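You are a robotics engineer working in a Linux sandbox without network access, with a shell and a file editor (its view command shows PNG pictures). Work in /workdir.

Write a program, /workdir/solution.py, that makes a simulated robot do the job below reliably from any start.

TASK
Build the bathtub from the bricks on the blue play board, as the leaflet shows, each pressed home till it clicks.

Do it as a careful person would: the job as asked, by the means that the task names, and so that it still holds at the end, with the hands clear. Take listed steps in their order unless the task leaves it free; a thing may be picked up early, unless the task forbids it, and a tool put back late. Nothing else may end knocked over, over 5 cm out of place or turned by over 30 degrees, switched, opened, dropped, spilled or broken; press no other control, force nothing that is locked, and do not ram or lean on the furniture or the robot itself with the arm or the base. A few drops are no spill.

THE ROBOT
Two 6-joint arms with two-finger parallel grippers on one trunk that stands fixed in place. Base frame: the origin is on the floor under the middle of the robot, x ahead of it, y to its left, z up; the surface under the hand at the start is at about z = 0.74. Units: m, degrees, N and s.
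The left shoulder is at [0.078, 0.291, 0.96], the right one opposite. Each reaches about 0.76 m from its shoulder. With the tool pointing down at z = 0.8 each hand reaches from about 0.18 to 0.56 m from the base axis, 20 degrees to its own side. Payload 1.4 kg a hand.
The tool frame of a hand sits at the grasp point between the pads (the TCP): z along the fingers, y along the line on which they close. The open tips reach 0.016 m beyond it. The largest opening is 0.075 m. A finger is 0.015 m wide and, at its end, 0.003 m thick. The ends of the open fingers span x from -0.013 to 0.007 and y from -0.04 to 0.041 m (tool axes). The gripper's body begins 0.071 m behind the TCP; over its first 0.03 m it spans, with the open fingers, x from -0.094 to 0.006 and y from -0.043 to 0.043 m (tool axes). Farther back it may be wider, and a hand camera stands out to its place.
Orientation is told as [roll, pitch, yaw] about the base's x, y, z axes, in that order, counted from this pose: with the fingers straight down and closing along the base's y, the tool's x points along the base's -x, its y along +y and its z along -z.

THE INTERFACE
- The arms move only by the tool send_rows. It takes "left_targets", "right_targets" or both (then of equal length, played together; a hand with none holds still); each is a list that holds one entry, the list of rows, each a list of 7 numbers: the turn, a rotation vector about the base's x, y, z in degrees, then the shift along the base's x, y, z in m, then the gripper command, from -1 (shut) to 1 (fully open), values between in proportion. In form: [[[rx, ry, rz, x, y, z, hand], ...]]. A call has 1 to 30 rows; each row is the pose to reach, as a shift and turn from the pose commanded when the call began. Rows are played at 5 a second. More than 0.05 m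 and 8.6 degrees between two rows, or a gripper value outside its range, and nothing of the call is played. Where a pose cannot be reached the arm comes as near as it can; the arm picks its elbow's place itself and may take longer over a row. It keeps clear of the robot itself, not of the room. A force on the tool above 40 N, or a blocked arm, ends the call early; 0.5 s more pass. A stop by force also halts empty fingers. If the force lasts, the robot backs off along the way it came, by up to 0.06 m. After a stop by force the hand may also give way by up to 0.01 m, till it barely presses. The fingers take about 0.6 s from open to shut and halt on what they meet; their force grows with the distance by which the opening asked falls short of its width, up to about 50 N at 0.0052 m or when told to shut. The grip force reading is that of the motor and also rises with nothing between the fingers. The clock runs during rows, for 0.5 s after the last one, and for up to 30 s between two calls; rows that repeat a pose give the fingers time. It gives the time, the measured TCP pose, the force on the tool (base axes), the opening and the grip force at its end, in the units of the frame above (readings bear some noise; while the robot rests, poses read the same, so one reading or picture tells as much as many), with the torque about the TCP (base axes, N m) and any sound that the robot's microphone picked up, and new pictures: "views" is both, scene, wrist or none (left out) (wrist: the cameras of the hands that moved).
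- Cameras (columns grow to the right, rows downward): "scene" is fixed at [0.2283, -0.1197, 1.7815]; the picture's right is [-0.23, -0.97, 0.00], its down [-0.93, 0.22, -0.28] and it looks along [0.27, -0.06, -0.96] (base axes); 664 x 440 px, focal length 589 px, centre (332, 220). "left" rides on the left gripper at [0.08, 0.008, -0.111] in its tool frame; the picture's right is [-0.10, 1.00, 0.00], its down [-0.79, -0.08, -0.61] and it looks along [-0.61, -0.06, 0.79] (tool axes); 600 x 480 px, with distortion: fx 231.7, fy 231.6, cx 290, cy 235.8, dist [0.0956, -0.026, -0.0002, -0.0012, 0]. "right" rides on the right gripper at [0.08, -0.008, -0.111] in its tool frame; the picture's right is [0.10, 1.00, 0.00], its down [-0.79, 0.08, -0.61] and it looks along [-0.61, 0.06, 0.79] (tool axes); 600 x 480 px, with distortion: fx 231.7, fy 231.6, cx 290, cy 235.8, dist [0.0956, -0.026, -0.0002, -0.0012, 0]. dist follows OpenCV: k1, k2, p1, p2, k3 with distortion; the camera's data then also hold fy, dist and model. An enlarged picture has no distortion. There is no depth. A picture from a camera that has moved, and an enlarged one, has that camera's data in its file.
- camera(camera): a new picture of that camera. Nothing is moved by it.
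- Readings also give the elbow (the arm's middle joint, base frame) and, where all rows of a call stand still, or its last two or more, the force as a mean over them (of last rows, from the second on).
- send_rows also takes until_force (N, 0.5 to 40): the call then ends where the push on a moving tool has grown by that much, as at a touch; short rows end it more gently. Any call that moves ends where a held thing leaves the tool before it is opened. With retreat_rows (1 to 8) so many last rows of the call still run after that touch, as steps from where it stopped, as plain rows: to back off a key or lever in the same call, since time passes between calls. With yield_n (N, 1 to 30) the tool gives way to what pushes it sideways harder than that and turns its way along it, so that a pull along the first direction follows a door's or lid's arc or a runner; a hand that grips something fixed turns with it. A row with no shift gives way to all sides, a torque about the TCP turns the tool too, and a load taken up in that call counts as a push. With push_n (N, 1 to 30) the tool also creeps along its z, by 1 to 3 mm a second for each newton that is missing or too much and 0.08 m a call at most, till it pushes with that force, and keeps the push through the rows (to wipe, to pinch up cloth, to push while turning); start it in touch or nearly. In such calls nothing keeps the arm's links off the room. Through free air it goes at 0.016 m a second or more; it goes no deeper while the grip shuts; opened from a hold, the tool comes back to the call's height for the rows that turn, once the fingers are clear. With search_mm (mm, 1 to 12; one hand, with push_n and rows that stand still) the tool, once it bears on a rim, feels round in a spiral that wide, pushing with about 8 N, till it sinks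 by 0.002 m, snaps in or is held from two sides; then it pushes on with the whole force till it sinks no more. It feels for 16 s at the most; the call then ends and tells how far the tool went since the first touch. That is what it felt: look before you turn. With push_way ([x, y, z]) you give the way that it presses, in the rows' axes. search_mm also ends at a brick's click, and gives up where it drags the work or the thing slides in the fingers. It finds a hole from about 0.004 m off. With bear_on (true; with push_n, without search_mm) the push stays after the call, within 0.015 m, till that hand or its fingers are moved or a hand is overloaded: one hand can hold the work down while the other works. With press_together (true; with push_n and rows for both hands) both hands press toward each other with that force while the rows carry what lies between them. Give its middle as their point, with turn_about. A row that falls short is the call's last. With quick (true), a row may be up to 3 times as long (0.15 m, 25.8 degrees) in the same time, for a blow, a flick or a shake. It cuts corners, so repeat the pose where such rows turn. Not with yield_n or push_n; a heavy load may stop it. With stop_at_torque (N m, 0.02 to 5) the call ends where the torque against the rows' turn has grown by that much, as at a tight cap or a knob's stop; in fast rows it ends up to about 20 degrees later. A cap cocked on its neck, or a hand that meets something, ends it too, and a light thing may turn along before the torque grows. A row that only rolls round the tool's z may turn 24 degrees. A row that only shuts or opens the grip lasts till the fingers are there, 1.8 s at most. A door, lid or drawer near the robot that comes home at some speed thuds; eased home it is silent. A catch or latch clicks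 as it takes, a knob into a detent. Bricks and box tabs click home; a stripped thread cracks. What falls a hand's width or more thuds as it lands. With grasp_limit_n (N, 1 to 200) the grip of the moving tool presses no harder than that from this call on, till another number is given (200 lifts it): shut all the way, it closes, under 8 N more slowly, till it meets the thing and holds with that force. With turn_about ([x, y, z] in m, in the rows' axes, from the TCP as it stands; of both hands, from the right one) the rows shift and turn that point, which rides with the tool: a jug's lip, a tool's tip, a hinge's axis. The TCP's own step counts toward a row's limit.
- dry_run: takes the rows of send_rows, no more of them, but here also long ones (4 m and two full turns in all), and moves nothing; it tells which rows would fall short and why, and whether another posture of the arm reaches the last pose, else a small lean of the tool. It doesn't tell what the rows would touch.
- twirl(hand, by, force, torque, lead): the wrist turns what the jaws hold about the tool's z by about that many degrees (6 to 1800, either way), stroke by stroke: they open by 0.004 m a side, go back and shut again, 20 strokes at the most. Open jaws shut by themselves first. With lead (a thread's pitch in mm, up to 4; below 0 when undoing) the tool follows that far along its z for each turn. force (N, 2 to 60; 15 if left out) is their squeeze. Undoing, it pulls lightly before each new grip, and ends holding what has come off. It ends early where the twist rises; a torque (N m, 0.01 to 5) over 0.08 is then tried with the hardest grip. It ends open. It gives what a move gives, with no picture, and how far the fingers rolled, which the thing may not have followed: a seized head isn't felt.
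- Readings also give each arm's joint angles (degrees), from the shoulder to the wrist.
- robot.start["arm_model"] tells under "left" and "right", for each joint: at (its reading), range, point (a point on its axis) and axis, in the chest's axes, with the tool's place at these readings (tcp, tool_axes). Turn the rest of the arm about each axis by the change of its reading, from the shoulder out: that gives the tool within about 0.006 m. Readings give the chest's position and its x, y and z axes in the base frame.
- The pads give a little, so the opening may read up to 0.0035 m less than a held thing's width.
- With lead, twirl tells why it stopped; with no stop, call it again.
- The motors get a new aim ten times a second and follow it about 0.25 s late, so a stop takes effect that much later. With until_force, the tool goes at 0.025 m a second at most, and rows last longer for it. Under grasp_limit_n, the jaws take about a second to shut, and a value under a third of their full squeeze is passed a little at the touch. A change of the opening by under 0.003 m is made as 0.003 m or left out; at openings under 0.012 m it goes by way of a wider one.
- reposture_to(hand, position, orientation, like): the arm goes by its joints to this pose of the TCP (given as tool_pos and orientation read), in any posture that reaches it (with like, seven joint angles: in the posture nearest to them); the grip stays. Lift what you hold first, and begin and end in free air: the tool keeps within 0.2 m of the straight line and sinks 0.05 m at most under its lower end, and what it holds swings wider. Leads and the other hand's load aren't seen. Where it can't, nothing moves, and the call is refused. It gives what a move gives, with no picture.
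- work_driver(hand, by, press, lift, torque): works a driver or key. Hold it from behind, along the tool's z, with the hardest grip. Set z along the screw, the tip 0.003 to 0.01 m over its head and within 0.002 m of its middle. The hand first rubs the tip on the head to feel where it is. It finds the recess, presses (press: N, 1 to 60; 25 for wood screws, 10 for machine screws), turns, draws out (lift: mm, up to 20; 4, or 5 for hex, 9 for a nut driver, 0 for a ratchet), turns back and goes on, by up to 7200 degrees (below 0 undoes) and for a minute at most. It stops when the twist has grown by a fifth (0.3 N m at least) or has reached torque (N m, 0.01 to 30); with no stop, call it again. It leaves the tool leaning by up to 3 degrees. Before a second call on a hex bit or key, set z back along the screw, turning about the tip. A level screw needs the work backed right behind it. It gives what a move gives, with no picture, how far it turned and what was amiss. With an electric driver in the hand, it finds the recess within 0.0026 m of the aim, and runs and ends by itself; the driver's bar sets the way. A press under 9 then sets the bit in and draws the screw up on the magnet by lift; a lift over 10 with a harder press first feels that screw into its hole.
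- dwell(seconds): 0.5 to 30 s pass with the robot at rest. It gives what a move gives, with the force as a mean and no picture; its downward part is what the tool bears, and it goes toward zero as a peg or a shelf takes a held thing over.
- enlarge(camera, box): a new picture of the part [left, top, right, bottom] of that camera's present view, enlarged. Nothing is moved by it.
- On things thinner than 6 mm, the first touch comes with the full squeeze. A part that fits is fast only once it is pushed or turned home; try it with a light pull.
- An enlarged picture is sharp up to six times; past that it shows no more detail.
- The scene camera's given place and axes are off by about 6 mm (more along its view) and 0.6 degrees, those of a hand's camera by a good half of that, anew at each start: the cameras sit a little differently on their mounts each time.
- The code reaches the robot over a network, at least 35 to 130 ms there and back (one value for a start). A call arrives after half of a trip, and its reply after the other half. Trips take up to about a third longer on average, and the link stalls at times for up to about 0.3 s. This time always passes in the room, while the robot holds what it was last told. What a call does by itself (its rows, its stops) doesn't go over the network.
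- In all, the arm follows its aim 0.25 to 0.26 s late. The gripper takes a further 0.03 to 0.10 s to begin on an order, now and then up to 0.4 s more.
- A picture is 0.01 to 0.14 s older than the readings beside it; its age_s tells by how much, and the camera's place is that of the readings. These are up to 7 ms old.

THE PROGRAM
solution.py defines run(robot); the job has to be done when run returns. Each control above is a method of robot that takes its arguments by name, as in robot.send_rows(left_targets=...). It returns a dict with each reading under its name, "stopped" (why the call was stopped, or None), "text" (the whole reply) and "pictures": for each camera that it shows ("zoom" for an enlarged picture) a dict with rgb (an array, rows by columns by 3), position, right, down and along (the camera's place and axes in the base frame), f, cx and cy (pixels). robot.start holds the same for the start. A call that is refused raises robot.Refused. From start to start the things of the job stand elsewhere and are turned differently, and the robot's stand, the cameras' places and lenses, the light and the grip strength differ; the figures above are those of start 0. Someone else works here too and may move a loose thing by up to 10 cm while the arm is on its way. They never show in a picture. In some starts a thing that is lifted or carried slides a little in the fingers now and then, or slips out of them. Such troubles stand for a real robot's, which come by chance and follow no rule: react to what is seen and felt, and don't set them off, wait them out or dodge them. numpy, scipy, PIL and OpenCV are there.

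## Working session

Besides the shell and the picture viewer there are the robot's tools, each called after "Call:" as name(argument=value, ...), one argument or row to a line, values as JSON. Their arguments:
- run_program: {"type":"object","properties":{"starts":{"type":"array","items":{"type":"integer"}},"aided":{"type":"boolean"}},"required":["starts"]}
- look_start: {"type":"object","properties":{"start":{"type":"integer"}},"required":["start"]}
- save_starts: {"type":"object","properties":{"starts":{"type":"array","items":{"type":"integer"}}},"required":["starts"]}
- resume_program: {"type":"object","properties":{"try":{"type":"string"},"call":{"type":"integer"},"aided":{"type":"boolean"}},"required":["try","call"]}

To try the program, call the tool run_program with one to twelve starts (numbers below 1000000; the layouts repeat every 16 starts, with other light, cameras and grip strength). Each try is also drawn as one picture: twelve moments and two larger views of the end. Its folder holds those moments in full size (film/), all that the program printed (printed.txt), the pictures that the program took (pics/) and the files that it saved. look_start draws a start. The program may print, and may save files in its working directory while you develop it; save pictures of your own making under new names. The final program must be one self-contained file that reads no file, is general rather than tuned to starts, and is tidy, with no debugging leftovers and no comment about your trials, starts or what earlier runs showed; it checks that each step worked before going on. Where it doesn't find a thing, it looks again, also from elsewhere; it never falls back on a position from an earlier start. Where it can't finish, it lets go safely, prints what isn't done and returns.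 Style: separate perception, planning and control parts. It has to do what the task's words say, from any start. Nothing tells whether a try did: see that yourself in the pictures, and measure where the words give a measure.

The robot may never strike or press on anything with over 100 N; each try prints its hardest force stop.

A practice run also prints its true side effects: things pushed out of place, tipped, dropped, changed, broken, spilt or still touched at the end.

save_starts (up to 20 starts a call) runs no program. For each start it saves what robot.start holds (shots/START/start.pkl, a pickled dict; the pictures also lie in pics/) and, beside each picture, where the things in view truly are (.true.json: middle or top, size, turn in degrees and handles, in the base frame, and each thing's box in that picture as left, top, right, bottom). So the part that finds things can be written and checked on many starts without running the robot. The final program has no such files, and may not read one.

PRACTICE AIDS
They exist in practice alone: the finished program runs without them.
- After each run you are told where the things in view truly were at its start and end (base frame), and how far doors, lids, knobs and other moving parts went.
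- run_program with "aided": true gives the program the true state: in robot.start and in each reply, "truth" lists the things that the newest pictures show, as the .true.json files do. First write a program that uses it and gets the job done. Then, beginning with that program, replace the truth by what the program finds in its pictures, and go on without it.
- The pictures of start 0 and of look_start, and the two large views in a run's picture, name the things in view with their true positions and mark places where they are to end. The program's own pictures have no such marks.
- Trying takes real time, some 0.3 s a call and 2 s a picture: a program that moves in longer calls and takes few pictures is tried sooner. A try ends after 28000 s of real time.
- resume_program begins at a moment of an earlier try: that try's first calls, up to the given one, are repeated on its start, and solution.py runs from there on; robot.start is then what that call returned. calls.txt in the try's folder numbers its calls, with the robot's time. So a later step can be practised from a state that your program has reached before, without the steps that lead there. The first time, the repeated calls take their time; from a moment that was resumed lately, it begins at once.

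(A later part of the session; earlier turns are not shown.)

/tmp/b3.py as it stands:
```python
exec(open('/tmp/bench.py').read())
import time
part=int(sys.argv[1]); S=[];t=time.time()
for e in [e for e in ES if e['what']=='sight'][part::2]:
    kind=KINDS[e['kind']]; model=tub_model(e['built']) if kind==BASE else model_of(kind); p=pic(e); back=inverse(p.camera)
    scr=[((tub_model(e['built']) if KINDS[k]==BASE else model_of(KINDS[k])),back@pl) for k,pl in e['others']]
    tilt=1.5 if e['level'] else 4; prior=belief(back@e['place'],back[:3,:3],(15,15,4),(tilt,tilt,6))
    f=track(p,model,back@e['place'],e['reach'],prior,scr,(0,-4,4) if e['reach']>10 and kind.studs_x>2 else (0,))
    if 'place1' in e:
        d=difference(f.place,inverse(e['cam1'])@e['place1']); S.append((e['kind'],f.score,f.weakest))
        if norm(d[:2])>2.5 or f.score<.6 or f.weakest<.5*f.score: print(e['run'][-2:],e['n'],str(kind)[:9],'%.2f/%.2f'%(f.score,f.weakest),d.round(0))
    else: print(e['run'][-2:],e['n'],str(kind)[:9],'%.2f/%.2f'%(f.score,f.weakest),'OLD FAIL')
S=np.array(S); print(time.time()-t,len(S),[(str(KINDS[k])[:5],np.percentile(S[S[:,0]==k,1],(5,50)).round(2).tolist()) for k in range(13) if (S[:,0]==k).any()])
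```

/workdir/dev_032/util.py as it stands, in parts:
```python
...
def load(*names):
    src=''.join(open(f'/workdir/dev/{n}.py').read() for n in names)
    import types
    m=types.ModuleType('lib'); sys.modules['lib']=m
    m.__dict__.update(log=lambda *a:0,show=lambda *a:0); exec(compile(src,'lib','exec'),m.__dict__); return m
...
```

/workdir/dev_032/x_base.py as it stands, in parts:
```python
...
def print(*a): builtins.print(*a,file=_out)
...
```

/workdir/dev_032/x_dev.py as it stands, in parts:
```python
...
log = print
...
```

```bash
cd /workdir/dev; cat g5_arm.py x_dev.py; cat /tmp/e.py /tmp/e1.py
```

```text
# =============================================================================
# Control: one arm with its gripper and its camera
# =============================================================================

FRICTION = np.array([0.24, 0.84, 0.52, 0.38, 0.4, 0.34])
STIFFNESS = np.array([80.0, 80.0, 80.0, 10.0, 10.0, 10.0])
TRIMMING = [1, 3, 4, 5]
SPRING_BACK = 2.5


class Setback(Exception):
    """A step did not go as planned, and the table has to be looked at again."""


class Stopped(Setback):
    """The robot ended a move by itself, as it does when something holds the tool back."""


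class Arm:
    """Moves by joint angles, allowing for friction and for the error of its readings."""

    def __init__(self, robot, side):
        start = robot.start
        self.robot, self.side, self.reply = robot, side, start
        self.kinematics = Kinematics(start["arm_model"][side], 1000 * np.array(start["chest position"]))
        self.commanded, self.opening = read_pose(start, side), WIDEST
        self.lens = {key: value for key, value in start["pictures"][side].items() if key != "rgb"}
        self.tool_in_camera = inverse(Picture.read(start["pictures"][side]).camera) @ self.commanded
        self.error, self.friction = np.zeros(6), FRICTION.copy()
        self.slack, self.trimmed, self.lift = np.array([0.8 * FRICTION] * 2), np.zeros(6), 1.0
        self.slack[:, 1] = 1.2, 0.7
        self.clicks, self.adrift, self.calibrated = 0, True, False

    @property
    def angles(self):
        return np.delete(self.reply[self.side + "_joint angles"], 2)

    @property
    def width(self):
        return 1000 * self.reply[self.side + "_gripper_width"]

    @property
    def pose(self):
        return self.pose_at(self.angles)

    @property
    def camera(self):
        return self.pose @ inverse(self.tool_in_camera)

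    def _error_at(self, tool):
        return (self.error.reshape(2, 3) @ turn(self.kinematics.bearing(tool) * Z).T).ravel()

    def pose_at(self, angles):
        read = self.kinematics.forward(angles)
        return nudged(read, self._error_at(read))

    def angles_for(self, tool):
        return self.kinematics.solve(nudged(tool, -self._error_at(tool)))[0]

    def margin(self, tool):
        return self.kinematics.margin(nudged(tool, -self._error_at(tool)))

    def correct(self, tool):
        """Take this as the true pose of the tool."""
        read = self.kinematics.forward(self.angles)
        self.error = (difference(tool, read).reshape(2, 3) @ turn(self.kinematics.bearing(read) * Z)).ravel()

    def send(self, commands, opening=None):
        """Play joint commands, a row each, with more rows in between where a step is too long."""
        self.opening = self.opening if opening is None else min(opening, WIDEST)
        poses = [self.commanded]
        for command in commands:
            last, goal = poses[-1], self.kinematics.forward(command)
            step = difference(goal, last)
            count = int(max(norm(step[:3]) / 48, norm(step[3:]) / 8.2)) + 1
            poses += [blend(last, goal, (i + 1) / count) for i in range(count)]
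        for start in range(1, len(poses), 30):
            batch = poses[start:start + 30]
            steps = [difference(p, self.commanded) for p in batch]
            rows = [[*step[3:].tolist(), *(step[:3] / 1000).tolist(), 2 * self.opening / WIDEST - 1] for step in steps]
            self.reply = self.robot.send_rows(**{self.side + "_targets": [rows]})
            self.clicks += str(self.reply.get("heard")).count("click")
            if self.reply.get('heard') or 'held' in str(self.reply['stopped']): log('  HEARD', self.reply.get('heard'), self.reply['stopped'])
            self.commanded = batch[-1]
            if self.reply["stopped"]:
                self.commanded, self.adrift = read_pose(self.reply, self.side), True
                raise Stopped(f"the {self.side} arm {self.reply['stopped'].split(';')[0]}")

    def anchor(self):
        """Rows count from the last command, which a stop leaves unsure: give the present pose outright."""
        if self.adrift:
            here = self.reply
            try:
                self.reply = self.robot.reposture_to(
                    hand=self.side, position=here[self.side + "_tool_pos"],
                    orientation=here[self.side + "_orientation"], like=here[self.side + "_joint angles"])
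            except self.robot.Refused:
                return
            self.commanded, self.adrift = read_pose(here, self.side), False

    def follow(self, path, opening=None, free=True):
        """Run through joint angles. In free air, learn the joints' friction; else a stop just means a touch."""
        steps = np.diff([self.angles, *path], axis=0)
        commands, way = [], np.zeros(6)
        for angles, step in zip(path, steps):
            way = np.where(np.abs(step) > 0.03, np.sign(step), way)
            commands.append(angles + self.friction * way)
        if not free:
            return self.push(commands + commands[-1:], opening)
        self.send(commands + commands[-1:], opening)
        if not self.adrift and path[-1][2] > 45:
            short = np.clip(path[-1] - self.angles, -0.5, 0.5) * (np.abs(steps[-3:].sum(0)) > 0.8)
            self.friction = np.clip(self.friction + 0.2 * way * short, 0.5 * FRICTION, 2 * FRICTION)

    def push(self, commands, opening=None):
        """Play commands against something that bears the tool; after a stop, the arm springs back a little."""
        try:
            self.send(commands, opening)
        except Stopped as e:
            log('  push stopped', str(e)[30:90])
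            self.commanded = shift(0, 0, -SPRING_BACK) @ self.commanded
            self.rest(rows=1)

    def glide(self, *goals, pace=12.0, opening=None, free=True):
        """Move the tool along straight lines, by pace millimetres a row."""
        path, last = [], self.pose
        for goal in goals:
            path += [self.angles_for(p) for p in straight(last, goal, pace)]
            last = goal
        self.follow(path, opening, free)

    def rest(self, opening=None, rows=2):
        """Stop pushing, and then set the fingers."""
        self.send([self.angles] * rows, opening)

    def lower(self, goal, depth=25):
        """Go down to a pose and on, by so much at most, till something bears the tool."""
        last = np.inf
        for extra in range(4, depth, 6):
            self.glide(shift(0, 0, -extra) @ goal, pace=7, free=False)
            height = self.pose[2, 3]
            if height > goal[2, 3] - extra + 7 or height > last - 2.5:
                break
            last = height
        self.rest(rows=1)

    def trim(self, point, error, again, landing):
        """Mend a small error (x, y, z, yaw) at a point by kicks that overcome the joints' friction.

        With landing, the tool hops: the shoulder lifts it a little and sets it down again.
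        With again, the error is what the last trim left, and the kicks are tuned by it."""
        angles, tool = self.angles, self.pose
        local = shift(*apply(inverse(tool), point))
        effects = np.array([difference(self.pose_at(angles + step) @ local, tool @ local)[[0, 1, 2, 5]]
                            for step in np.eye(6)[TRIMMING]]).T
        change = np.zeros(6)
        change[TRIMMING] = np.linalg.solve(effects, -np.asarray(error))
        if again:
            self._tune(change, landing)
        drop, change[1] = change[1], change[1] * (not landing)
        way = np.sign(change) * (np.abs(change) > 0.05)
        self.trimmed = change * np.abs(way)
        kick = angles + way * (self.slack[(way > 0) * 1, range(6)] + np.minimum(np.abs(change), 0.6)) + self.trimmed
        hold, shoulder = angles + self.trimmed, np.eye(6)[1]
        if landing:
            up, down = -(self.friction[1] + self.lift) * shoulder, (self.friction[1] + max(drop, 0)) * shoulder
            self.push([angles + up, kick + up, kick + up, hold + down, hold + down + 0.6 * shoulder])
        else:
            self.push([kick, kick, hold])

    def _tune(self, left, landing):
        way = np.sign(self.trimmed)
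        if landing and np.abs(left - self.trimmed)[3:5].max() < 0.035:
            self.lift = min(self.lift + 0.2, 2.5)
            return
        self.lift -= 0.03 * landing
        for joint in np.flatnonzero(way):
            index = int(way[joint] > 0), joint
            self.slack[index] = np.clip(self.slack[index] + np.clip(0.6 * way[joint] * left[joint], -0.15, 0.15),
                                        0, 2.5 * FRICTION[joint])

    def press(self, point, force, righting=(0, 0, 0)):
        """Press straight down through a point for a moment, while the tool turns about it by righting."""
        angles, tool, pivot = self.angles, self.pose, shift(*point)
        change = self.angles_for(pivot @ pose(turn(righting)) @ inverse(pivot) @ tool) - self.angles_for(tool)
        change += self.friction * np.clip(change / 0.2, -1, 1) * [1, 0, 0, 0, 1, 1]
        bend = np.degrees(self.kinematics.torques(angles, point, -force * Z) / STIFFNESS)
        self.push([angles + change + share * bend for share in (0.3, 0.6, 0.85, 1, 1, 1, 0.5, 0.05)])
        log('press', force, 'right', np.array(righting), 'dq', self.angles - angles, self.reply.get('heard'))

    def picture(self, points, border=0.0):
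        """An enlarged picture that shows these points of the room and a border around them, the gripper masked."""
        camera = self.camera
        points = apply(inverse(camera), np.vstack([points + border * way for way in (X, -X, Y, -Y)]))
        flat = np.clip(points[:, :2] / np.maximum(points[:, 2:], 20), -1.3, 1.3)
        square = (flat ** 2).sum(1, keepdims=True)
        k1, k2 = self.lens["dist"][:2]
        pixels = self.lens["f"] * flat * (1 + k1 * square + k2 * square ** 2) + [self.lens["cx"], self.lens["cy"]]
        size = np.array(self.robot.start["pictures"][self.side]["rgb"].shape[1::-1])
        half = np.minimum(size / 2, size / 2 * max(1 / 6, (np.ptp(pixels, axis=0) / size).max()))
        middle = np.clip((pixels.min(0) + pixels.max(0)) / 2, half, size - half)
        box = np.r_[middle - half, middle + half].round().astype(int).tolist()
        picture = Picture.read(self.robot.enlarge(camera=self.side, box=box)["pictures"]["zoom"])
        picture.camera = camera
        picture.blocked = gripper_mask(picture, self.tool_in_camera, self.width)
        return picture

    def calibrate(self):
        """Find out how the camera sits on the gripper, from the look of the fingers."""
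        shots = []
        for opening in (WIDEST, 22.0):
            self.rest(opening)
            picture = self.picture(apply(self.pose, list(product((-25, 15), (-62, 62), (-35, 25)))))
            picture.blocked[:] = 0
            shots.append((picture, self.width))
        score, tool = locate_fingers(shots, self.tool_in_camera)
        if score > 0.5:
            self.tool_in_camera, self.calibrated = tool, True

    def top_view(self):
        """The table under the camera as seen from straight above."""
        foot = self.camera[:3, 3] * [1, 1, 0] + STUD_LEVEL * Z
        frame = pose(turn(self.kinematics.bearing(self.pose) * Z), foot)
        tiles = [self.picture(apply(frame, list(product(outward, across, [0]))))
                 for outward in ((-125, 90), (80, 295)) for across in ((-185, 5), (-5, 185))]
        return top_view(tiles, self.camera)


# ---- development helpers ----
import pickle, builtins, os, time, sys, traceback
np.set_printoptions(suppress=True, linewidth=220, precision=2)
_out = open('out.txt', 'a', buffering=1)
def print(*a):
    builtins.print(*a, file=_out)
T0 = time.time()
class Rec:
    def __init__(s, robot): s.robot = robot; s.start = s.start0 = robot.start; s.log = []; s.Refused = robot.Refused; s.calls = 0
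    def __getattr__(s, n):
        def f(**kw):
            r = getattr(s.robot, n)(**kw); s.calls += 1
            s.log.append((n, kw, {k: v for k, v in r.items() if k not in ('pictures', 'truth')})); return r
        return f
rec = Rec
log = print
_n = [0]
def show(picture, fit, tag):
    img = picture.rgb.copy(); img[picture.blocked > 0] = img[picture.blocked > 0] * 0.7
    px = picture.project(apply(fit.place, fit.rows[:, :3]))
    for p, s in zip(px, fit.support): cv2.circle(img, tuple((np.clip(p, -99, 999) * 16).round().astype(int).tolist()), 9, (255, 255, 0) if s > .4 else (255, 0, 0), -1, cv2.LINE_AA, 4)
    _n[0] += 1; cv2.imwrite('d%03d_%s.jpg' % (_n[0], tag), img[..., ::-1]); _out.write('[%d]' % _n[0])
def keep(view, found):
    _n[0] += 1; pickle.dump(dict(rgb=view.rgb, f=view.f, centre=view.centre, camera=view.camera, blocked=view.blocked), open('v%03d.pkl' % _n[0], 'wb'))
    print('[%d] view' % _n[0], ' '.join('%s%d:%d' % (p.kind.colour[:2], len(p.kind.studs), 100 * p.evidence) for p in found))
def dump(b):
    pickle.dump(b.right.robot.log, open('log.pkl', 'wb')); return 'END rt %.0f' % (time.time() - T0)
def freeze(b):
    robot = b.right.robot
    if time.time() - T0 > CAP or os.path.exists('/tmp/stop') or os.path.exists('stop'): raise Defeat('of the time cap')
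    if b.scene.tub is None: return ''
    def part(p): return dict(kind=KINDS.index(p.kind), place=p.place, evidence=p.evidence, level=p.level, lost=p.lost, view=id(p.view) if p.view is not None else None)
    def arm(a): return {k: (v if k != 'reply' else {x: y for x, y in v.items() if x not in ('pictures', 'arm_model')}) for k, v in a.__dict__.items() if k not in ('robot', 'kinematics')}
    d = dict(arms=[arm(a) for a in b.arms], board=b.scene.board.__dict__, loose=[part(p) for p in b.scene.loose], tub=part(b.scene.tub), built=b.scene.built,
             active=b.active.side, moved=b.planner.has_moved_base)
    if not os.path.exists('start.pkl'): pickle.dump(robot.start0, open('start.pkl', 'wb'))
    pickle.dump(d, open('s%04d.pkl' % robot.calls, 'wb')); return ''
def thaw(robot, path):
    d = pickle.load(open(path, 'rb')); robot.start = robot.start0 = pickle.load(open(os.path.dirname(path) + '/start.pkl', 'rb')); b = Builder(robot); views = {None: None}
    for a, s in zip(b.arms, d['arms']): a.__dict__.update(s)
    b.active = b.right if d['active'] == 'right' else b.left; b.planner.has_moved_base = d['moved']
    def part(p): k = KINDS[p['kind']]; return Part(k, p['place'], tub_model(d['built']) if k == BASE else model_of(k), p['evidence'], p['level'], False, views.setdefault(p['view'], object()), p['lost'])
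    b.scene.__dict__.update(board=Board(**d['board']), loose=[part(p) for p in d['loose']], tub=part(d['tub']), built=d['built'])
    robot.calls = int(path[-8:-4]); return b
CAP = 9000
_run = run
def run(robot):
    try: _run(robot)
    except Exception: log('CRASH', traceback.format_exc()[-1200:])
CAP = 11000
```

```bash
cd /workdir/dev; cat g6_build.py
```

```text
# =============================================================================
# Control: the job
# =============================================================================

SURVEY_ROUNDS = ((0, 385), (12, 385), (6, 375), (-8, 300))
PRESSING = (29, 38)
MOVES_PER_BRICK = 16


class Defeat(Exception):
    """The job cannot be finished."""


@dataclass
class Held:
    """A part in the fingers; hold is the tool's pose in the part's frame."""

    part: Part
    grasp: Grasp
    hold: np.ndarray


class Handler:
    """Looks at the table with the cameras of both hands, picks parts up and sets them down."""

    def __init__(self, robot):
        self.right, self.left = self.arms = Arm(robot, "right"), Arm(robot, "left")
        self.scene, self.rounds = Scene(), cycle(SURVEY_ROUNDS)
        self.active, self.held = None, None

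    @property
    def held_place(self):
        return self.active.pose @ inverse(self.held.hold)

    @property
    def grip_is_empty(self):
        return self.active.width < self.held.grasp.width - 5

    def check_grip(self):
        if self.held is not None and self.grip_is_empty:
            raise Setback(f"the {self.held.part.kind} slipped out")

    def travel(self, arm, goal, opening=None):
        """Move one arm to a pose over all parts, after the other arm has made room."""
        if self.active is not arm:
            self.active = self.left if arm is self.right else self.right
            self.travel(self.active, resting(self.active))
            self.active = arm
        scene, load = self.scene, []
        if self.held is not None:
            scene = scene.without(self.held.part)
            load = [apply(inverse(self.held.hold), self.held.part.model.edges[::8, :3])]
        arm.anchor()
        arm.follow(route(arm, scene, goal, max(arm.opening, opening or 0, arm.width), load), opening)
        self.check_grip()

    def view_from(self, arm, tool):
        """A top view and the upright parts in it. Since they stand level, they also tell the arm's error."""
        self.travel(arm, tool)
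        if not arm.calibrated:
            arm.calibrate()
        if arm.opening > 6:
            arm.rest(6, rows=3)
        view, board = arm.top_view(), self.scene.board
        found = find_upright(view, self.scene.built)
        change = levelling([(part.place, in_room_axes(fit.information, view.camera),
                             BOARD if board is None else board.ground(part.middle)) for part, fit in found.items()],
                           arm.pose[:3, 3], (5, 3, 3))
        arm.correct(change @ arm.pose)
        view.camera = change @ view.camera
        for part in found:
            part.place = change @ part.place
        keep(view, found)
        return view, list(found)

    def survey(self, near=None):
        """Look the table over till all bricks are known, first around a point if one is given."""
        scene, views = self.scene, []
        for part in scene.parts:
            part.fresh = False
        stations = lookouts(self.arms, *next(self.rounds))
        if near is not None:
            stations.sort(key=lambda station: norm(station[1][:2, 3] - near[:2]))
            stations.insert(0, lookout_over(self.arms, near))
        for count, station in enumerate(stations + lookouts(self.arms, *next(self.rounds)), 1):
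            views.append(self.view_from(*station))
            if scene.board is None and count >= len(stations):
                scene.board = find_board([board_rim(*view) for view in views])
            if scene.board is not None:
                scene.take_in(views)
                views = []
                log('survey', 'missing', [str(k) for k in scene.missing])
                if not scene.missing:
                    return

    def screens(self, part):
        """The things that may hide some of a part, as (model, pose)."""
        carried = self.held.part if self.held is not None else None
        return [(other.model, self.held_place if other is carried else other.place)
                for other in self.scene.without(part).parts
                if other is carried or norm(other.middle - part.middle) < 130 and not other.lost]

    def sight(self, part, reach, region=None):
        """Find a part near its known place, mend that place and the arm's error by it, and give the picture."""
        arm = self.active
        for reach in (reach, 30):
            picture = arm.picture(part.corners if region is None else region, reach + 5)
            found = find_near(picture, part, reach, self.screens(part))
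            if found is not None:
                break
        else:
            part.lost = True
            raise Setback(f"the {part.kind} is not where it was")
        up = found.place[:3, :3] @ up_axis(part.place)
        part.level &= angle_between(up, Z) < 5 or self.held is not None
        if part.level:
            pivot = shift(*arm.pose[:3, 3])
            change = pivot @ pose(turn_onto(up, Z)) @ inverse(pivot)
            change = shift(0, 0, part.middle[2] - apply(change, found.middle)[2]) @ change
            arm.correct(change @ arm.pose)
            found.place, picture.camera = change @ found.place, change @ picture.camera
        log('  sight moved', found.middle - part.middle, 'yaw %.1f' % difference(found.place, part.place)[5], 'E', arm.error)
        self.scene.relocate(part, found.place)
        return picture

    def sight_held(self, picture, reach):
        """Measure how the held part sits in the fingers; False if it is not seen there."""
        arm, held, tub = self.active, self.held, self.scene.tub
        others = [(tub.model, tub.place)] if tub not in (None, held.part) else []
        hold = first(find_in_fingers(picture, arm.tool_in_camera, arm.width, held.part.model, held.hold, span, others)
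                     for span in (reach, 12))
        if hold is not None:
            held.hold = hold
        return hold is not None

    def pick(self, arm, part, grasp):
        """Take a part; False if it turns out to lie so that the grasp does not suit it."""
        log('PICK', part.kind, arm.side, 'at', part.middle, 'tilt %.0f' % part.tilt, 'studs' * grasp.by_studs, 'tool z', (part.place @ grasp.hold)[:3, 2], 't', arm.reply['time'])
        self.travel(arm, backed_off(part.place @ grasp.hold, 40), grasp.opening)
        close = neighbours(self.scene, part, grasp)
        picture = self.sight(part, 24, np.vstack([other.corners for other in (part, *close)]))
        for other in close:
            found = find_near(picture, other, 14, self.screens(other), least_edges=60)
            if found is not None:
                log('  neighbour moved', found.middle - other.middle)
                other.place = settled(found, self.scene.board, picture.camera[:3, 3]) if other.level else found.place
        opening = widest_opening(arm, self.scene, part, grasp)
        if opening is None:
            log('UNSUITED', arm.margin(part.place @ grasp.hold))
            return False
        tool = part.place @ grasp.hold
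        arm.glide(backed_off(tool, 34), backed_off(tool, 9 if grasp.by_studs else 22), opening=opening)
        self.sight(part, 6)
        error = self.straddle(part, grasp)
        if error is None:
            log('UNSTRADDLED')
            arm.glide(backed_off(arm.pose, 40), free=False)
            return False
        arm.rest(0, rows=3)
        log('  shut w %.1f of %.1f' % (arm.width, grasp.width), 'from %.0f' % opening)
        if not -5 < arm.width - grasp.width < 2.5:
            arm.rest(opening, rows=3)
            raise Setback(f"the fingers did not close on the {part.kind}")
        self.held = Held(part, grasp, grasp.shut @ shift(*error * [1, 0, 1]))
        lifted = shift(0, 0, 14) @ arm.pose
        arm.glide(lifted, backed_off(lifted, 12), pace=13)
        return True

    def straddle(self, part, grasp):
        """Bring the open fingers around a part; the tool's remaining error, or None if it stays too large."""
        arm, allowed = self.active, np.array([1.8, 1.5 if grasp.by_studs else 3.5, 1.4])
        arm.glide(shift(0, 0, -2.5 * grasp.lands) @ part.place @ grasp.hold, pace=6, free=False)
        for _ in range(7):
            self.sight(part, 6)
            error = apply(inverse(part.place @ grasp.hold), arm.pose[:3, 3])
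            log('  at', error)
            if (np.abs(error) < allowed).all():
                return error
            miss = difference(arm.pose, part.place @ grasp.hold)
            arm.trim(arm.pose[:3, 3], 0.7 * np.r_[miss[:3], 0], False, grasp.lands)
            allowed += [0.2, 0.15, 0.2]
        return None

    def set_down(self, place):
        """Set the held part down, and see that it stands there."""
        arm, held, part = self.active, self.held, self.held.part
        self.travel(arm, shift(0, 0, 22) @ place @ held.hold)
        self.sight_held(arm.picture(apply(self.held_place, part.model.corners), 12), 8)
        arm.lower(place @ held.hold)
        log('DOWN', part.kind, difference(self.held_place, place), 't', arm.reply['time'])
        part.place = self.held_place
        part.place = settled(part, self.scene.board, part.middle + 1000 * Z)
        part.level, part.view, self.held = True, None, None
        arm.rest(held.grasp.opening, rows=3)
        arm.glide(backed_off(arm.pose, 12), backed_off(arm.pose, 40), free=False)
        self.sight(part, 14)

    def empty_hand(self):
        """Set down what the hand still holds, and draw it back from the parts."""
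        arm, held = self.active, self.held
        if held is not None:
            arm.rest(0)
            if not self.grip_is_empty:
                arm.glide(shift(0, 0, 25) @ arm.pose, free=False)
                spots = parking_spots(self.right, self.scene.board, arm.pose[:3, 3]) * (held.part.kind != BASE)
                place = plan_set_down(arm, self.scene, held.part, held.grasp, spots)
                return self.set_down(held.part.place if place is None else place)
            held.part.lost, self.held = True, None
        if arm.pose[2, 3] < BOARD + 140:
            arm.glide(backed_off(arm.pose, 35), free=False)


class Builder(Handler):
    """Works through the leaflet with the right arm."""

    def __init__(self, robot):
        super().__init__(robot)
        self.planner, self.setbacks = Planner(self.arms, self.scene), (Setback, robot.Refused)

    def over_seat(self, step, height, shy=0.0):
        """The tool's pose with the held brick over its place, shy of the bricks beside it."""
        away = -shy * sum((direction for direction, _ in walls(step)), np.zeros(3))
        return self.scene.tub.place @ shift(*away + height * Z) @ step.place @ self.held.hold

    def gauge(self, step, reach):
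        """Where the held brick is from its place, seen in one picture of both."""
        tub = self.scene.tub
        self.check_grip()
        x, y = np.maximum(step.kind.half[:2] + 2, 38)
        around = apply(tub.place @ step.place, list(product((-x, x), (-y, y), (0, 20))))
        picture = self.sight(tub, reach, np.vstack([around, apply(self.held_place, self.held.part.model.corners)]))
        if not self.sight_held(picture, min(reach, 8)) and reach > 8:
            raise Setback(f"the {step.kind} does not sit in the fingers as it should")
        reading = Reading(step, tub.place, self.held_place, picture.camera[:3, 3])
        log(' gauge', reading.error, 'h %.2f x %.2f lean %.2f' % (reading.centred_height, reading.across, reading.lean), 'level', reading.level, 't', self.right.reply['time'])
        return reading

    def set_brick(self, step):
        """Bring the held brick onto its studs, press it home and let go."""
        arm, held, scene = self.right, self.held, self.scene
        log('SET', step.kind)
        self.travel(arm, self.over_seat(step, max(scene.tub.model.high[2] - step.place[2, 3], 0) + 12, 2))
        self.gauge(step, 20)
        arm.clicks = 0
        for _ in range(6):
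            if finger_room(step, held.hold, held.grasp) < 0.3 or angle_between(held.hold[:3, 2], -Z) > 7:
                raise Setback(f"the {step.kind} has slid in the fingers")
            self.approach(step)
            if self.seat(step):
                self.release()
                scene.add_brick()
                log('DONE', scene.built, 'clicks', arm.clicks, 't', arm.reply['time'], 'call', arm.robot.calls, 'rt %.0f' % (time.time() - T0))
                return
            log('ANEW')
        raise Setback(f"the {step.kind} would not go onto its studs")

    def approach(self, step):
        """Lower the held brick onto its place in stages. If the tub hangs on it already, set that down."""
        arm = self.right
        wall = max([STUD_HEIGHT] + [height for _, height in walls(step)])
        for height in (wall + 6, STUD_HEIGHT + 6) if wall > 10 else (wall + 5,):
            arm.glide(self.over_seat(step, height, 2 if wall > 10 else 0.6), free=False)
            if height > wall:
                arm.anchor()
            if self.gauge(step, 5).on_studs() and height > 20:
                return arm.lower(arm.pose, 35)
        arm.glide(self.over_seat(step, -1, 0.3), pace=5, free=False)

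    def seat(self, step):
        """Hop the held brick about till the studs enter it, and press it home; False if it needs a new approach."""
        arm, last, action, presses, stuck = self.right, None, None, 0, 0
        for _ in range(26):
            reading = self.gauge(step, 4)
            if action == "hop":
                presses, stuck = (presses, stuck + 1) if reading.is_like(last) else (0, 0)
            if reading.is_home((2.3 if presses > 2 else 1.5) if arm.clicks else 0.8 * (presses > 2)):
                return True
            on_studs = reading.on_studs(0.2 * min(stuck, 3))
            if arm.clicks and presses < 4 or on_studs and (action != "press" or reading.height < 3.85):
                action, presses = "press", presses + 1
                self.press(step, reading, presses)
            elif reading.astray and not on_studs:
                return False
            elif reading.level is None and (action != "lower" or reading.height < last.height - 1):
                action = "lower"
                arm.glide(self.over_seat(step, -1), pace=5, free=False)
            else:
                feeling = np.r_[0.45 * turn(137 * presses * Z)[0, :2], 0, 0] * (presses > 1)
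                again = action == "hop" and reading.level == last.level
                action, arm.clicks = "hop", 0
                log('   hop', reading.miss + feeling, 'lift %.2f' % arm.lift, arm.slack[:, 3:].ravel())
                arm.trim(reading.place[:3, 3], reading.miss + feeling, again, True)
            last = reading
        return False

    def press(self, step, reading, count):
        """Press the held brick for the so-manieth time: harder from the second, with a new grip from the fourth."""
        arm = self.right
        if count > 10:
            self.release()
            raise Defeat(f"the {step.kind} is on its studs but does not click home")
        if count > 3 and count % 2 == 0:
            log('REGRIP')
            arm.rest(release_opening(self.held.grasp), rows=3)
            arm.rest(0, rows=3)
        arm.press(reading.middle, PRESSING[count > 1], -reading.error[3:])

    def release(self):
        """Let go of the held brick at its place on the tub."""
        arm, held, self.held = self.right, self.held, None
        self.scene.loose.remove(held.part)
        arm.rest(release_opening(held.grasp), rows=3)
        arm.glide(shift(0, 0, 26) @ arm.pose, pace=9, free=False)

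    def advance(self):
        """Make the next move that the job needs."""
        scene, planner, step = self.scene, self.planner, LEAFLET[self.scene.built]
        for kind in (BASE, step.kind):
            if not scene.known(kind):
                raise Setback(f"the {kind} is not in sight")
        move = planner.next_move()
        if move is None:
            planner.failures.clear()
            raise Setback(f"no grasp leads on toward setting the {step.kind}")
        move.part.place = move.start
        planner.failures[move.arm, move.grasp] += 1
        if not self.pick(move.arm, move.part, move.grasp):
            return
        if move.goal is None:
            self.set_brick(step)
        else:
            self.set_down(move.goal)
        if move.part is scene.tub:
            scene.tub.place, planner.has_moved_base = facing_right(scene.tub.place, scene.built), True
        planner.failures.clear()

    def recover(self):
        """Empty the hand, and look again: first around the place where the hand is."""
        near = None
        if self.scene.board is not None:
            near = self.active.pose[:3, 3]
            self.empty_hand()
        self.survey(near)

    def build(self):
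        """Set all bricks, with a new look at the table after each setback."""
        moves, in_doubt = 0, True
        while self.scene.built < len(LEAFLET):
            built = self.scene.built
            try:
                if in_doubt:
                    self.recover()
                    in_doubt = False
                log('== call', self.right.robot.calls, 'cpu %.0f rt %.0f' % (time.process_time(), time.time() - T0), freeze(self))
                self.advance()
            except self.setbacks as setback:
                print(f"Looking again, because {setback}.")
                log('SETBACK call', self.right.robot.calls)
                in_doubt = True
            moves = moves + 1 if self.scene.built == built else 0
            if moves >= MOVES_PER_BRICK:
                raise Defeat(f"the {LEAFLET[built].kind} could not be set")

    def withdraw(self):
        """Empty the hand and take it away from the table."""
        for action in [self.empty_hand] * (self.held is not None) + [lambda: self.travel(self.right, resting(self.right))]:
            try:
                action()
            except self.setbacks as setback:
                print(f"While drawing back, {setback}.")


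def run(robot):
    robot = rec(robot)
    builder = Builder(robot)
    try:
        builder.build()
    except Defeat as defeat:
        print(f"Giving up, because {defeat}.")
    builder.withdraw()
    left = [f"{step.kind} (step {step.number})" for step in LEAFLET[builder.scene.built:]]
    print("Not set: " + ", ".join(left) if left else "The bathtub is built; every brick is pressed home.")
    log(dump(builder))
```

```bash
cd /tmp/b; cat b3.py; echo ------; cat b6.py; echo -----; cat /tmp/c.sh; cat /tmp/st.py
```

```text
import sys; sys.path.insert(0,'/workdir/dev')
from util import *
L=use(globals(),*ALL)
from itertools import groupby
E=[]
for f in sorted(glob.glob('/tmp/rp/032_*.pkl')): E+=pickle.load(open(f,'rb'))
def reduced(model,tool,hold):
    eye=inverse(tool)[:3,3]*[1,0,1]; m=copy(model); m.edges=model.edges[~model.hides(model.edges[:,:3],apply(hold,eye))]; return m
def anchored(e,pic,hold0,guess,sig,red,att):
    step=LEAFLET[e['step']]; model=model_of(step.kind); tool=e['tic']
    if red: model=reduced(model,tool,hold0)
    screens=[(tub_model(e['step']),inverse(pic.camera)@e['tub']),(Fingers(pic,tool,e['width']),tool)]
    p=pic.masked(0*pic.blocked); nominal=tool@inverse(hold0)
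    n=apply(nominal,model.centre); s=unit(n); cr=unit(np.cross(tool[:3,1],s)); axes=np.c_[cr,np.cross(s,cr),s]
    info=belief(nominal,axes,(5,.5,sig),(1,1,1))[1]; info[3:,3:]=belief(nominal,tool[:3,:3],(1,1,1),att)[1][3:,3:]
    place=tool@inverse(guess); c=apply(place,model.centre); start=shift(*(c*n[2]/c[2]-n))@nominal
    return refine(p,model,start,(6,4,3,2,2),screens,(nominal,info))
if __name__=='__main__':
  H=[]
  for (run,seq),g in groupby(E,key=lambda e:(e['run'],e['seq'])):
    g=[e for e in g if e['clicks'] and abs(e['h'])<2 and abs(e['error'][2])<3.3 and norm(e['error'][3:5])<3 and e['step']>=11]
    if g: H.append(g[-1])
  P=[]
  for e in H: pic=Picture.read(rawpic(e['pic'])); pic.camera=e['cam']; P.append(pic)
  for v in [(5,0,(2,5,2)),(5,0,(.15,3,.15)),(5,1,(.15,3,.15)),(.1,1,(.15,3,.15)),(.1,1,(.15,.5,.15)),(.1,0,(.15,.5,.15)),(.1,1,(.05,.1,.05))]:
    print(v); R={}
    for e,pic in zip(H,P):
        fit=anchored(e,pic,e['hold0'],e['hold'],*v); r=Reading(LEAFLET[e['step']],e['tub'],e['cam']@fit.place,e['cam'][:3,3])
        s=unit(r.slope); a=r.aside(0); R.setdefault(e['step'],[]).append((a@s,a@[-s[1],s[0]],r.height,r.error[3],r.error[4]))
    print('   '+' | '.join('%d: '%k+' '.join('%.1f±%.1f'%(m,d) for m,d in zip(np.mean(x,0)[:3],np.std(x,0))) for k,x in sorted(R.items())))
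------
from b3 import *
def proud(pic,tub,built,i,held):
    """height and tilt of brick i from its seat"""
    step=LEAFLET[i]; model=model_of(step.kind); back=inverse(pic.camera); place=back@tub@step.place
    rest=Model([(BASE,pose())]+[(s.kind,s.place) for j,s in enumerate(LEAFLET[:built]) if j!=i]) if (built,i) not in C else C[built,i]; C[built,i]=rest
    rows=visible_edges(pic,model,place,held); rows=rows[(rows[:,2]>step.kind.height-.1)]; rows=rows[~rest.hides(apply(step.place,rows[:,:3]),apply(inverse(tub),pic.camera[:3,3]),grow=.1)]
    if len(rows)<40: return None
    prior=belief(place,place[:3,:3],(.03,.03,3),(.3,1.,.1))
    p=place
    for r in (6,4,3,2): p,info=adjust([(pic,rows)],p,r,prior)
    d=difference(inverse(place)@p,pose()); return d[2],d[4],support_of(pic,rows,p).mean()
C={}
for run,g in groupby(E,key=lambda e:e['run']):
    R={}
    for e in g:
        if e['step']<12 or abs(e['error'][2])<8: continue
        pic=Picture.read(rawpic(e['pic'])); pic.camera=e['cam']; pic.blocked=gripper_mask(pic,e['tic'],e['width'])
        held=[(model_of(LEAFLET[e['step']].kind),e['tic']@inverse(e['hold']))]
        for i in range(11,e['step']):
            r=proud(pic,e['tub'],e['step'],i,held)
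            if r and r[2]>.5: R.setdefault(i,{}).setdefault(e['step'],[]).append(r)
    print(run[-2:],' | '.join('%s '%str(LEAFLET[i].kind)[:3]+' '.join('%d:%.1f'%(s,np.median(v,0)[0]) for s,v in R[i].items()) for i in sorted(R)))
-----
#!/bin/bash
# c.sh run pattern before after [nth]   compact context, only key lines unless ALL=1
f=/workdir/runs/$1/out.txt; F='fit |sight moved|== call'; [ -n "$ALL" ] && F='== call'
grep -v -E "$F" $f > /tmp/c.txt; n=$(grep -n -E "$2" /tmp/c.txt | sed -n "${5:-1}p" | cut -d: -f1); a=$((n-$3)); [ $a -lt 1 ] && a=1
sed -n "$a,$((n+$4))p" /tmp/c.txt | sed -E 's/ E \[ ?-?0\. +-?0\. +/ E[/; s/ +/ /g; s/ (brick|plate)//; s/ lift .*//; s/ t [0-9.]+$//; s/([0-9]\.[0-9])[0-9]/\1/g; s/\[ /[/g' | cut -c1-${W:-130}
import re,sys,glob,numpy as np,collections
np.set_printoptions(suppress=True,precision=1,linewidth=200)
R=collections.defaultdict(lambda:collections.defaultdict(list))
for f in sorted(glob.glob(f'/workdir/runs/{sys.argv[1]}_start*/out.txt')):
    built=0; g=[]; held=[]; inset=False; pre=None; np_=0
    for l in open(f):
        if l.startswith('SET '): g=[]; held=[]; inset=True; np_=0; pre=None
        m=re.search(r'gauge \[(.*?)\] h (\S+) x (\S+) lean (\S+)',l)
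        if m: g.append([*map(float,m[1].split()),float(m[2]),float(m[3]),float(m[4])])
        m=re.search(r'held (\S+)/(\S+) slid \[(.*?)\]',l)
        if m and inset: held.append([float(m[1]),*map(float,m[3].split())])
        if l.startswith('press'):
            np_+=1
            if 'click' in l: pre=g[-1]
        if l.startswith('DONE'):
            built+=1; r=R[built]; r['n'].append(len(g)); r['p'].append(np_); r['home'].append(g[-1]); r['first'].append(held[0]); r['jit'].append(np.std(np.array(held)[1:,3])); r['sc'].append(np.mean(np.array(held)[:,0])); r['ck'].append(int(l.split()[3]))
            if pre: r['pre'].append(pre)
for b,r in R.items():
    h=np.array(r['home']); p=np.array(r['pre']); f=np.array(r['first'])
    print(b,'n',sorted(r['n']),'pr',max(r['p']),'nock',r['ck'].count(0),'homez %.1f..%.1f h %.1f..%.1f x<%.2f'%(h[:,2].min(),h[:,2].max(),h[:,6].min(),h[:,6].max(),h[:,7].max()),'pre z %.1f..%.1f h %.1f..%.1f'%(p[:,2].min(),p[:,2].max(),p[:,6].min(),p[:,6].max()),'1st dz %.1f+-%.1f jit %.1f sc %.2f'%(f[:,3].mean(),f[:,3].std(),np.mean(r['jit']),np.mean(r['sc'])))
```

```bash
cd /workdir/runs; cat 032_start*/out.txt | grep HEARD | sed -E 's/[0-9.]+/N/g' | cut -c1-150 | sort | uniq -c | sort -rn | head -20; python - <<'E'
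import pickle,glob,collections
C=collections.Counter()
for f in sorted(glob.glob('/workdir/runs/032_start*/log.pkl')):
    L=pickle.load(open(f,'rb'))
    for n,kw,r in L:
        if n!='send_rows': C[n,'heard' in r, any(w in r.get('text','') for w in ('click','pop'))]+=1
print(C)
for n,kw,r in L:
    if n=='enlarge': print(r); break
E
for s in 36 37 38 39 40 41 42 43 44 45 46 47; do python - <<E
import re
net=0; o=[]
for l in open('/workdir/runs/032_start$s/out.txt'):
    if 'HEARD' in l: net+=l.count('click')-len(re.findall('pop',l))
    if l.startswith('DONE'): o.append(net-int(l.split()[1]))
print($s,o)
E
done
```

```text
    173   HEARD click None
     15   HEARD pop None
      4   HEARD click, pop None
      2   HEARD click stopped in row N (right hand): the force on the tool passed its limit at N N (the readings are from after the stop); the commanded pose 
      2   HEARD None stopped in row N (right hand): the held thing left the tool; the commanded pose is now the measured one
      1   HEARD thud None
      1   HEARD pop, pop None
      1   HEARD pop, click None
      1   HEARD click stopped in row N (right hand): the arm was blocked; the commanded pose is now the measured one
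Counter({('enlarge', False, False): 5133, ('reposture_to', False, False): 28})
{'stopped': None, 'text': '2.09 times; it has an f, cx and cy of its own', '2.09 times; it has an f, cx and cy of its own': ''}
36 [0, 0, 0, 0, 0, 0, 0, 0, 0, 0, 0, 0, 0, 0, 0, -1, -2, -1]
37 [0, 0, 0, 0, 0, 0, 0, 0, 0, 0, 0, 0, 0, 0, 0, 0, 0, 0]
38 [0, 0, 0, 0, 0, 0, 0, 0, 0, 0, 0, 0, -1, -2]
39 [0, 0, 0, 0, 0, 0, 0, 0, 0, 0, 0, 0, 0, -1, -1]
40 [0]
41 [0, 0, 0, 0, 0, 0, 0, 0, 0, 0, 0, 0, 0]
42 [0, 0, 0, 0, 0, 0, 0, 0, 0, 0, 0, 0, -1, -1, -1, -1]
43 [0, 0, 0, 0, 0, 0, 0, 0, 0, 0, 0, 0, -1, -1, -2, -2]
44 [0, 0, 0, 0, 0, 0, 0, 0, 0, 0, 0, 0, 0, -1, -1]
45 [0, 0, 0, 0, 0, 0, 0, 0, 0, 0, 0, 0, 0, -1, -1, -1, -2, -2]
46 [0, 0, 0, 0, 0, 0, 0, 0, 0, 0, 0, 0]
47 [0, 0, 0, 0, 0, 0, 0, 0, 0, 0, 0, 0, -1, -1, -1, -1, -1, -1]
```

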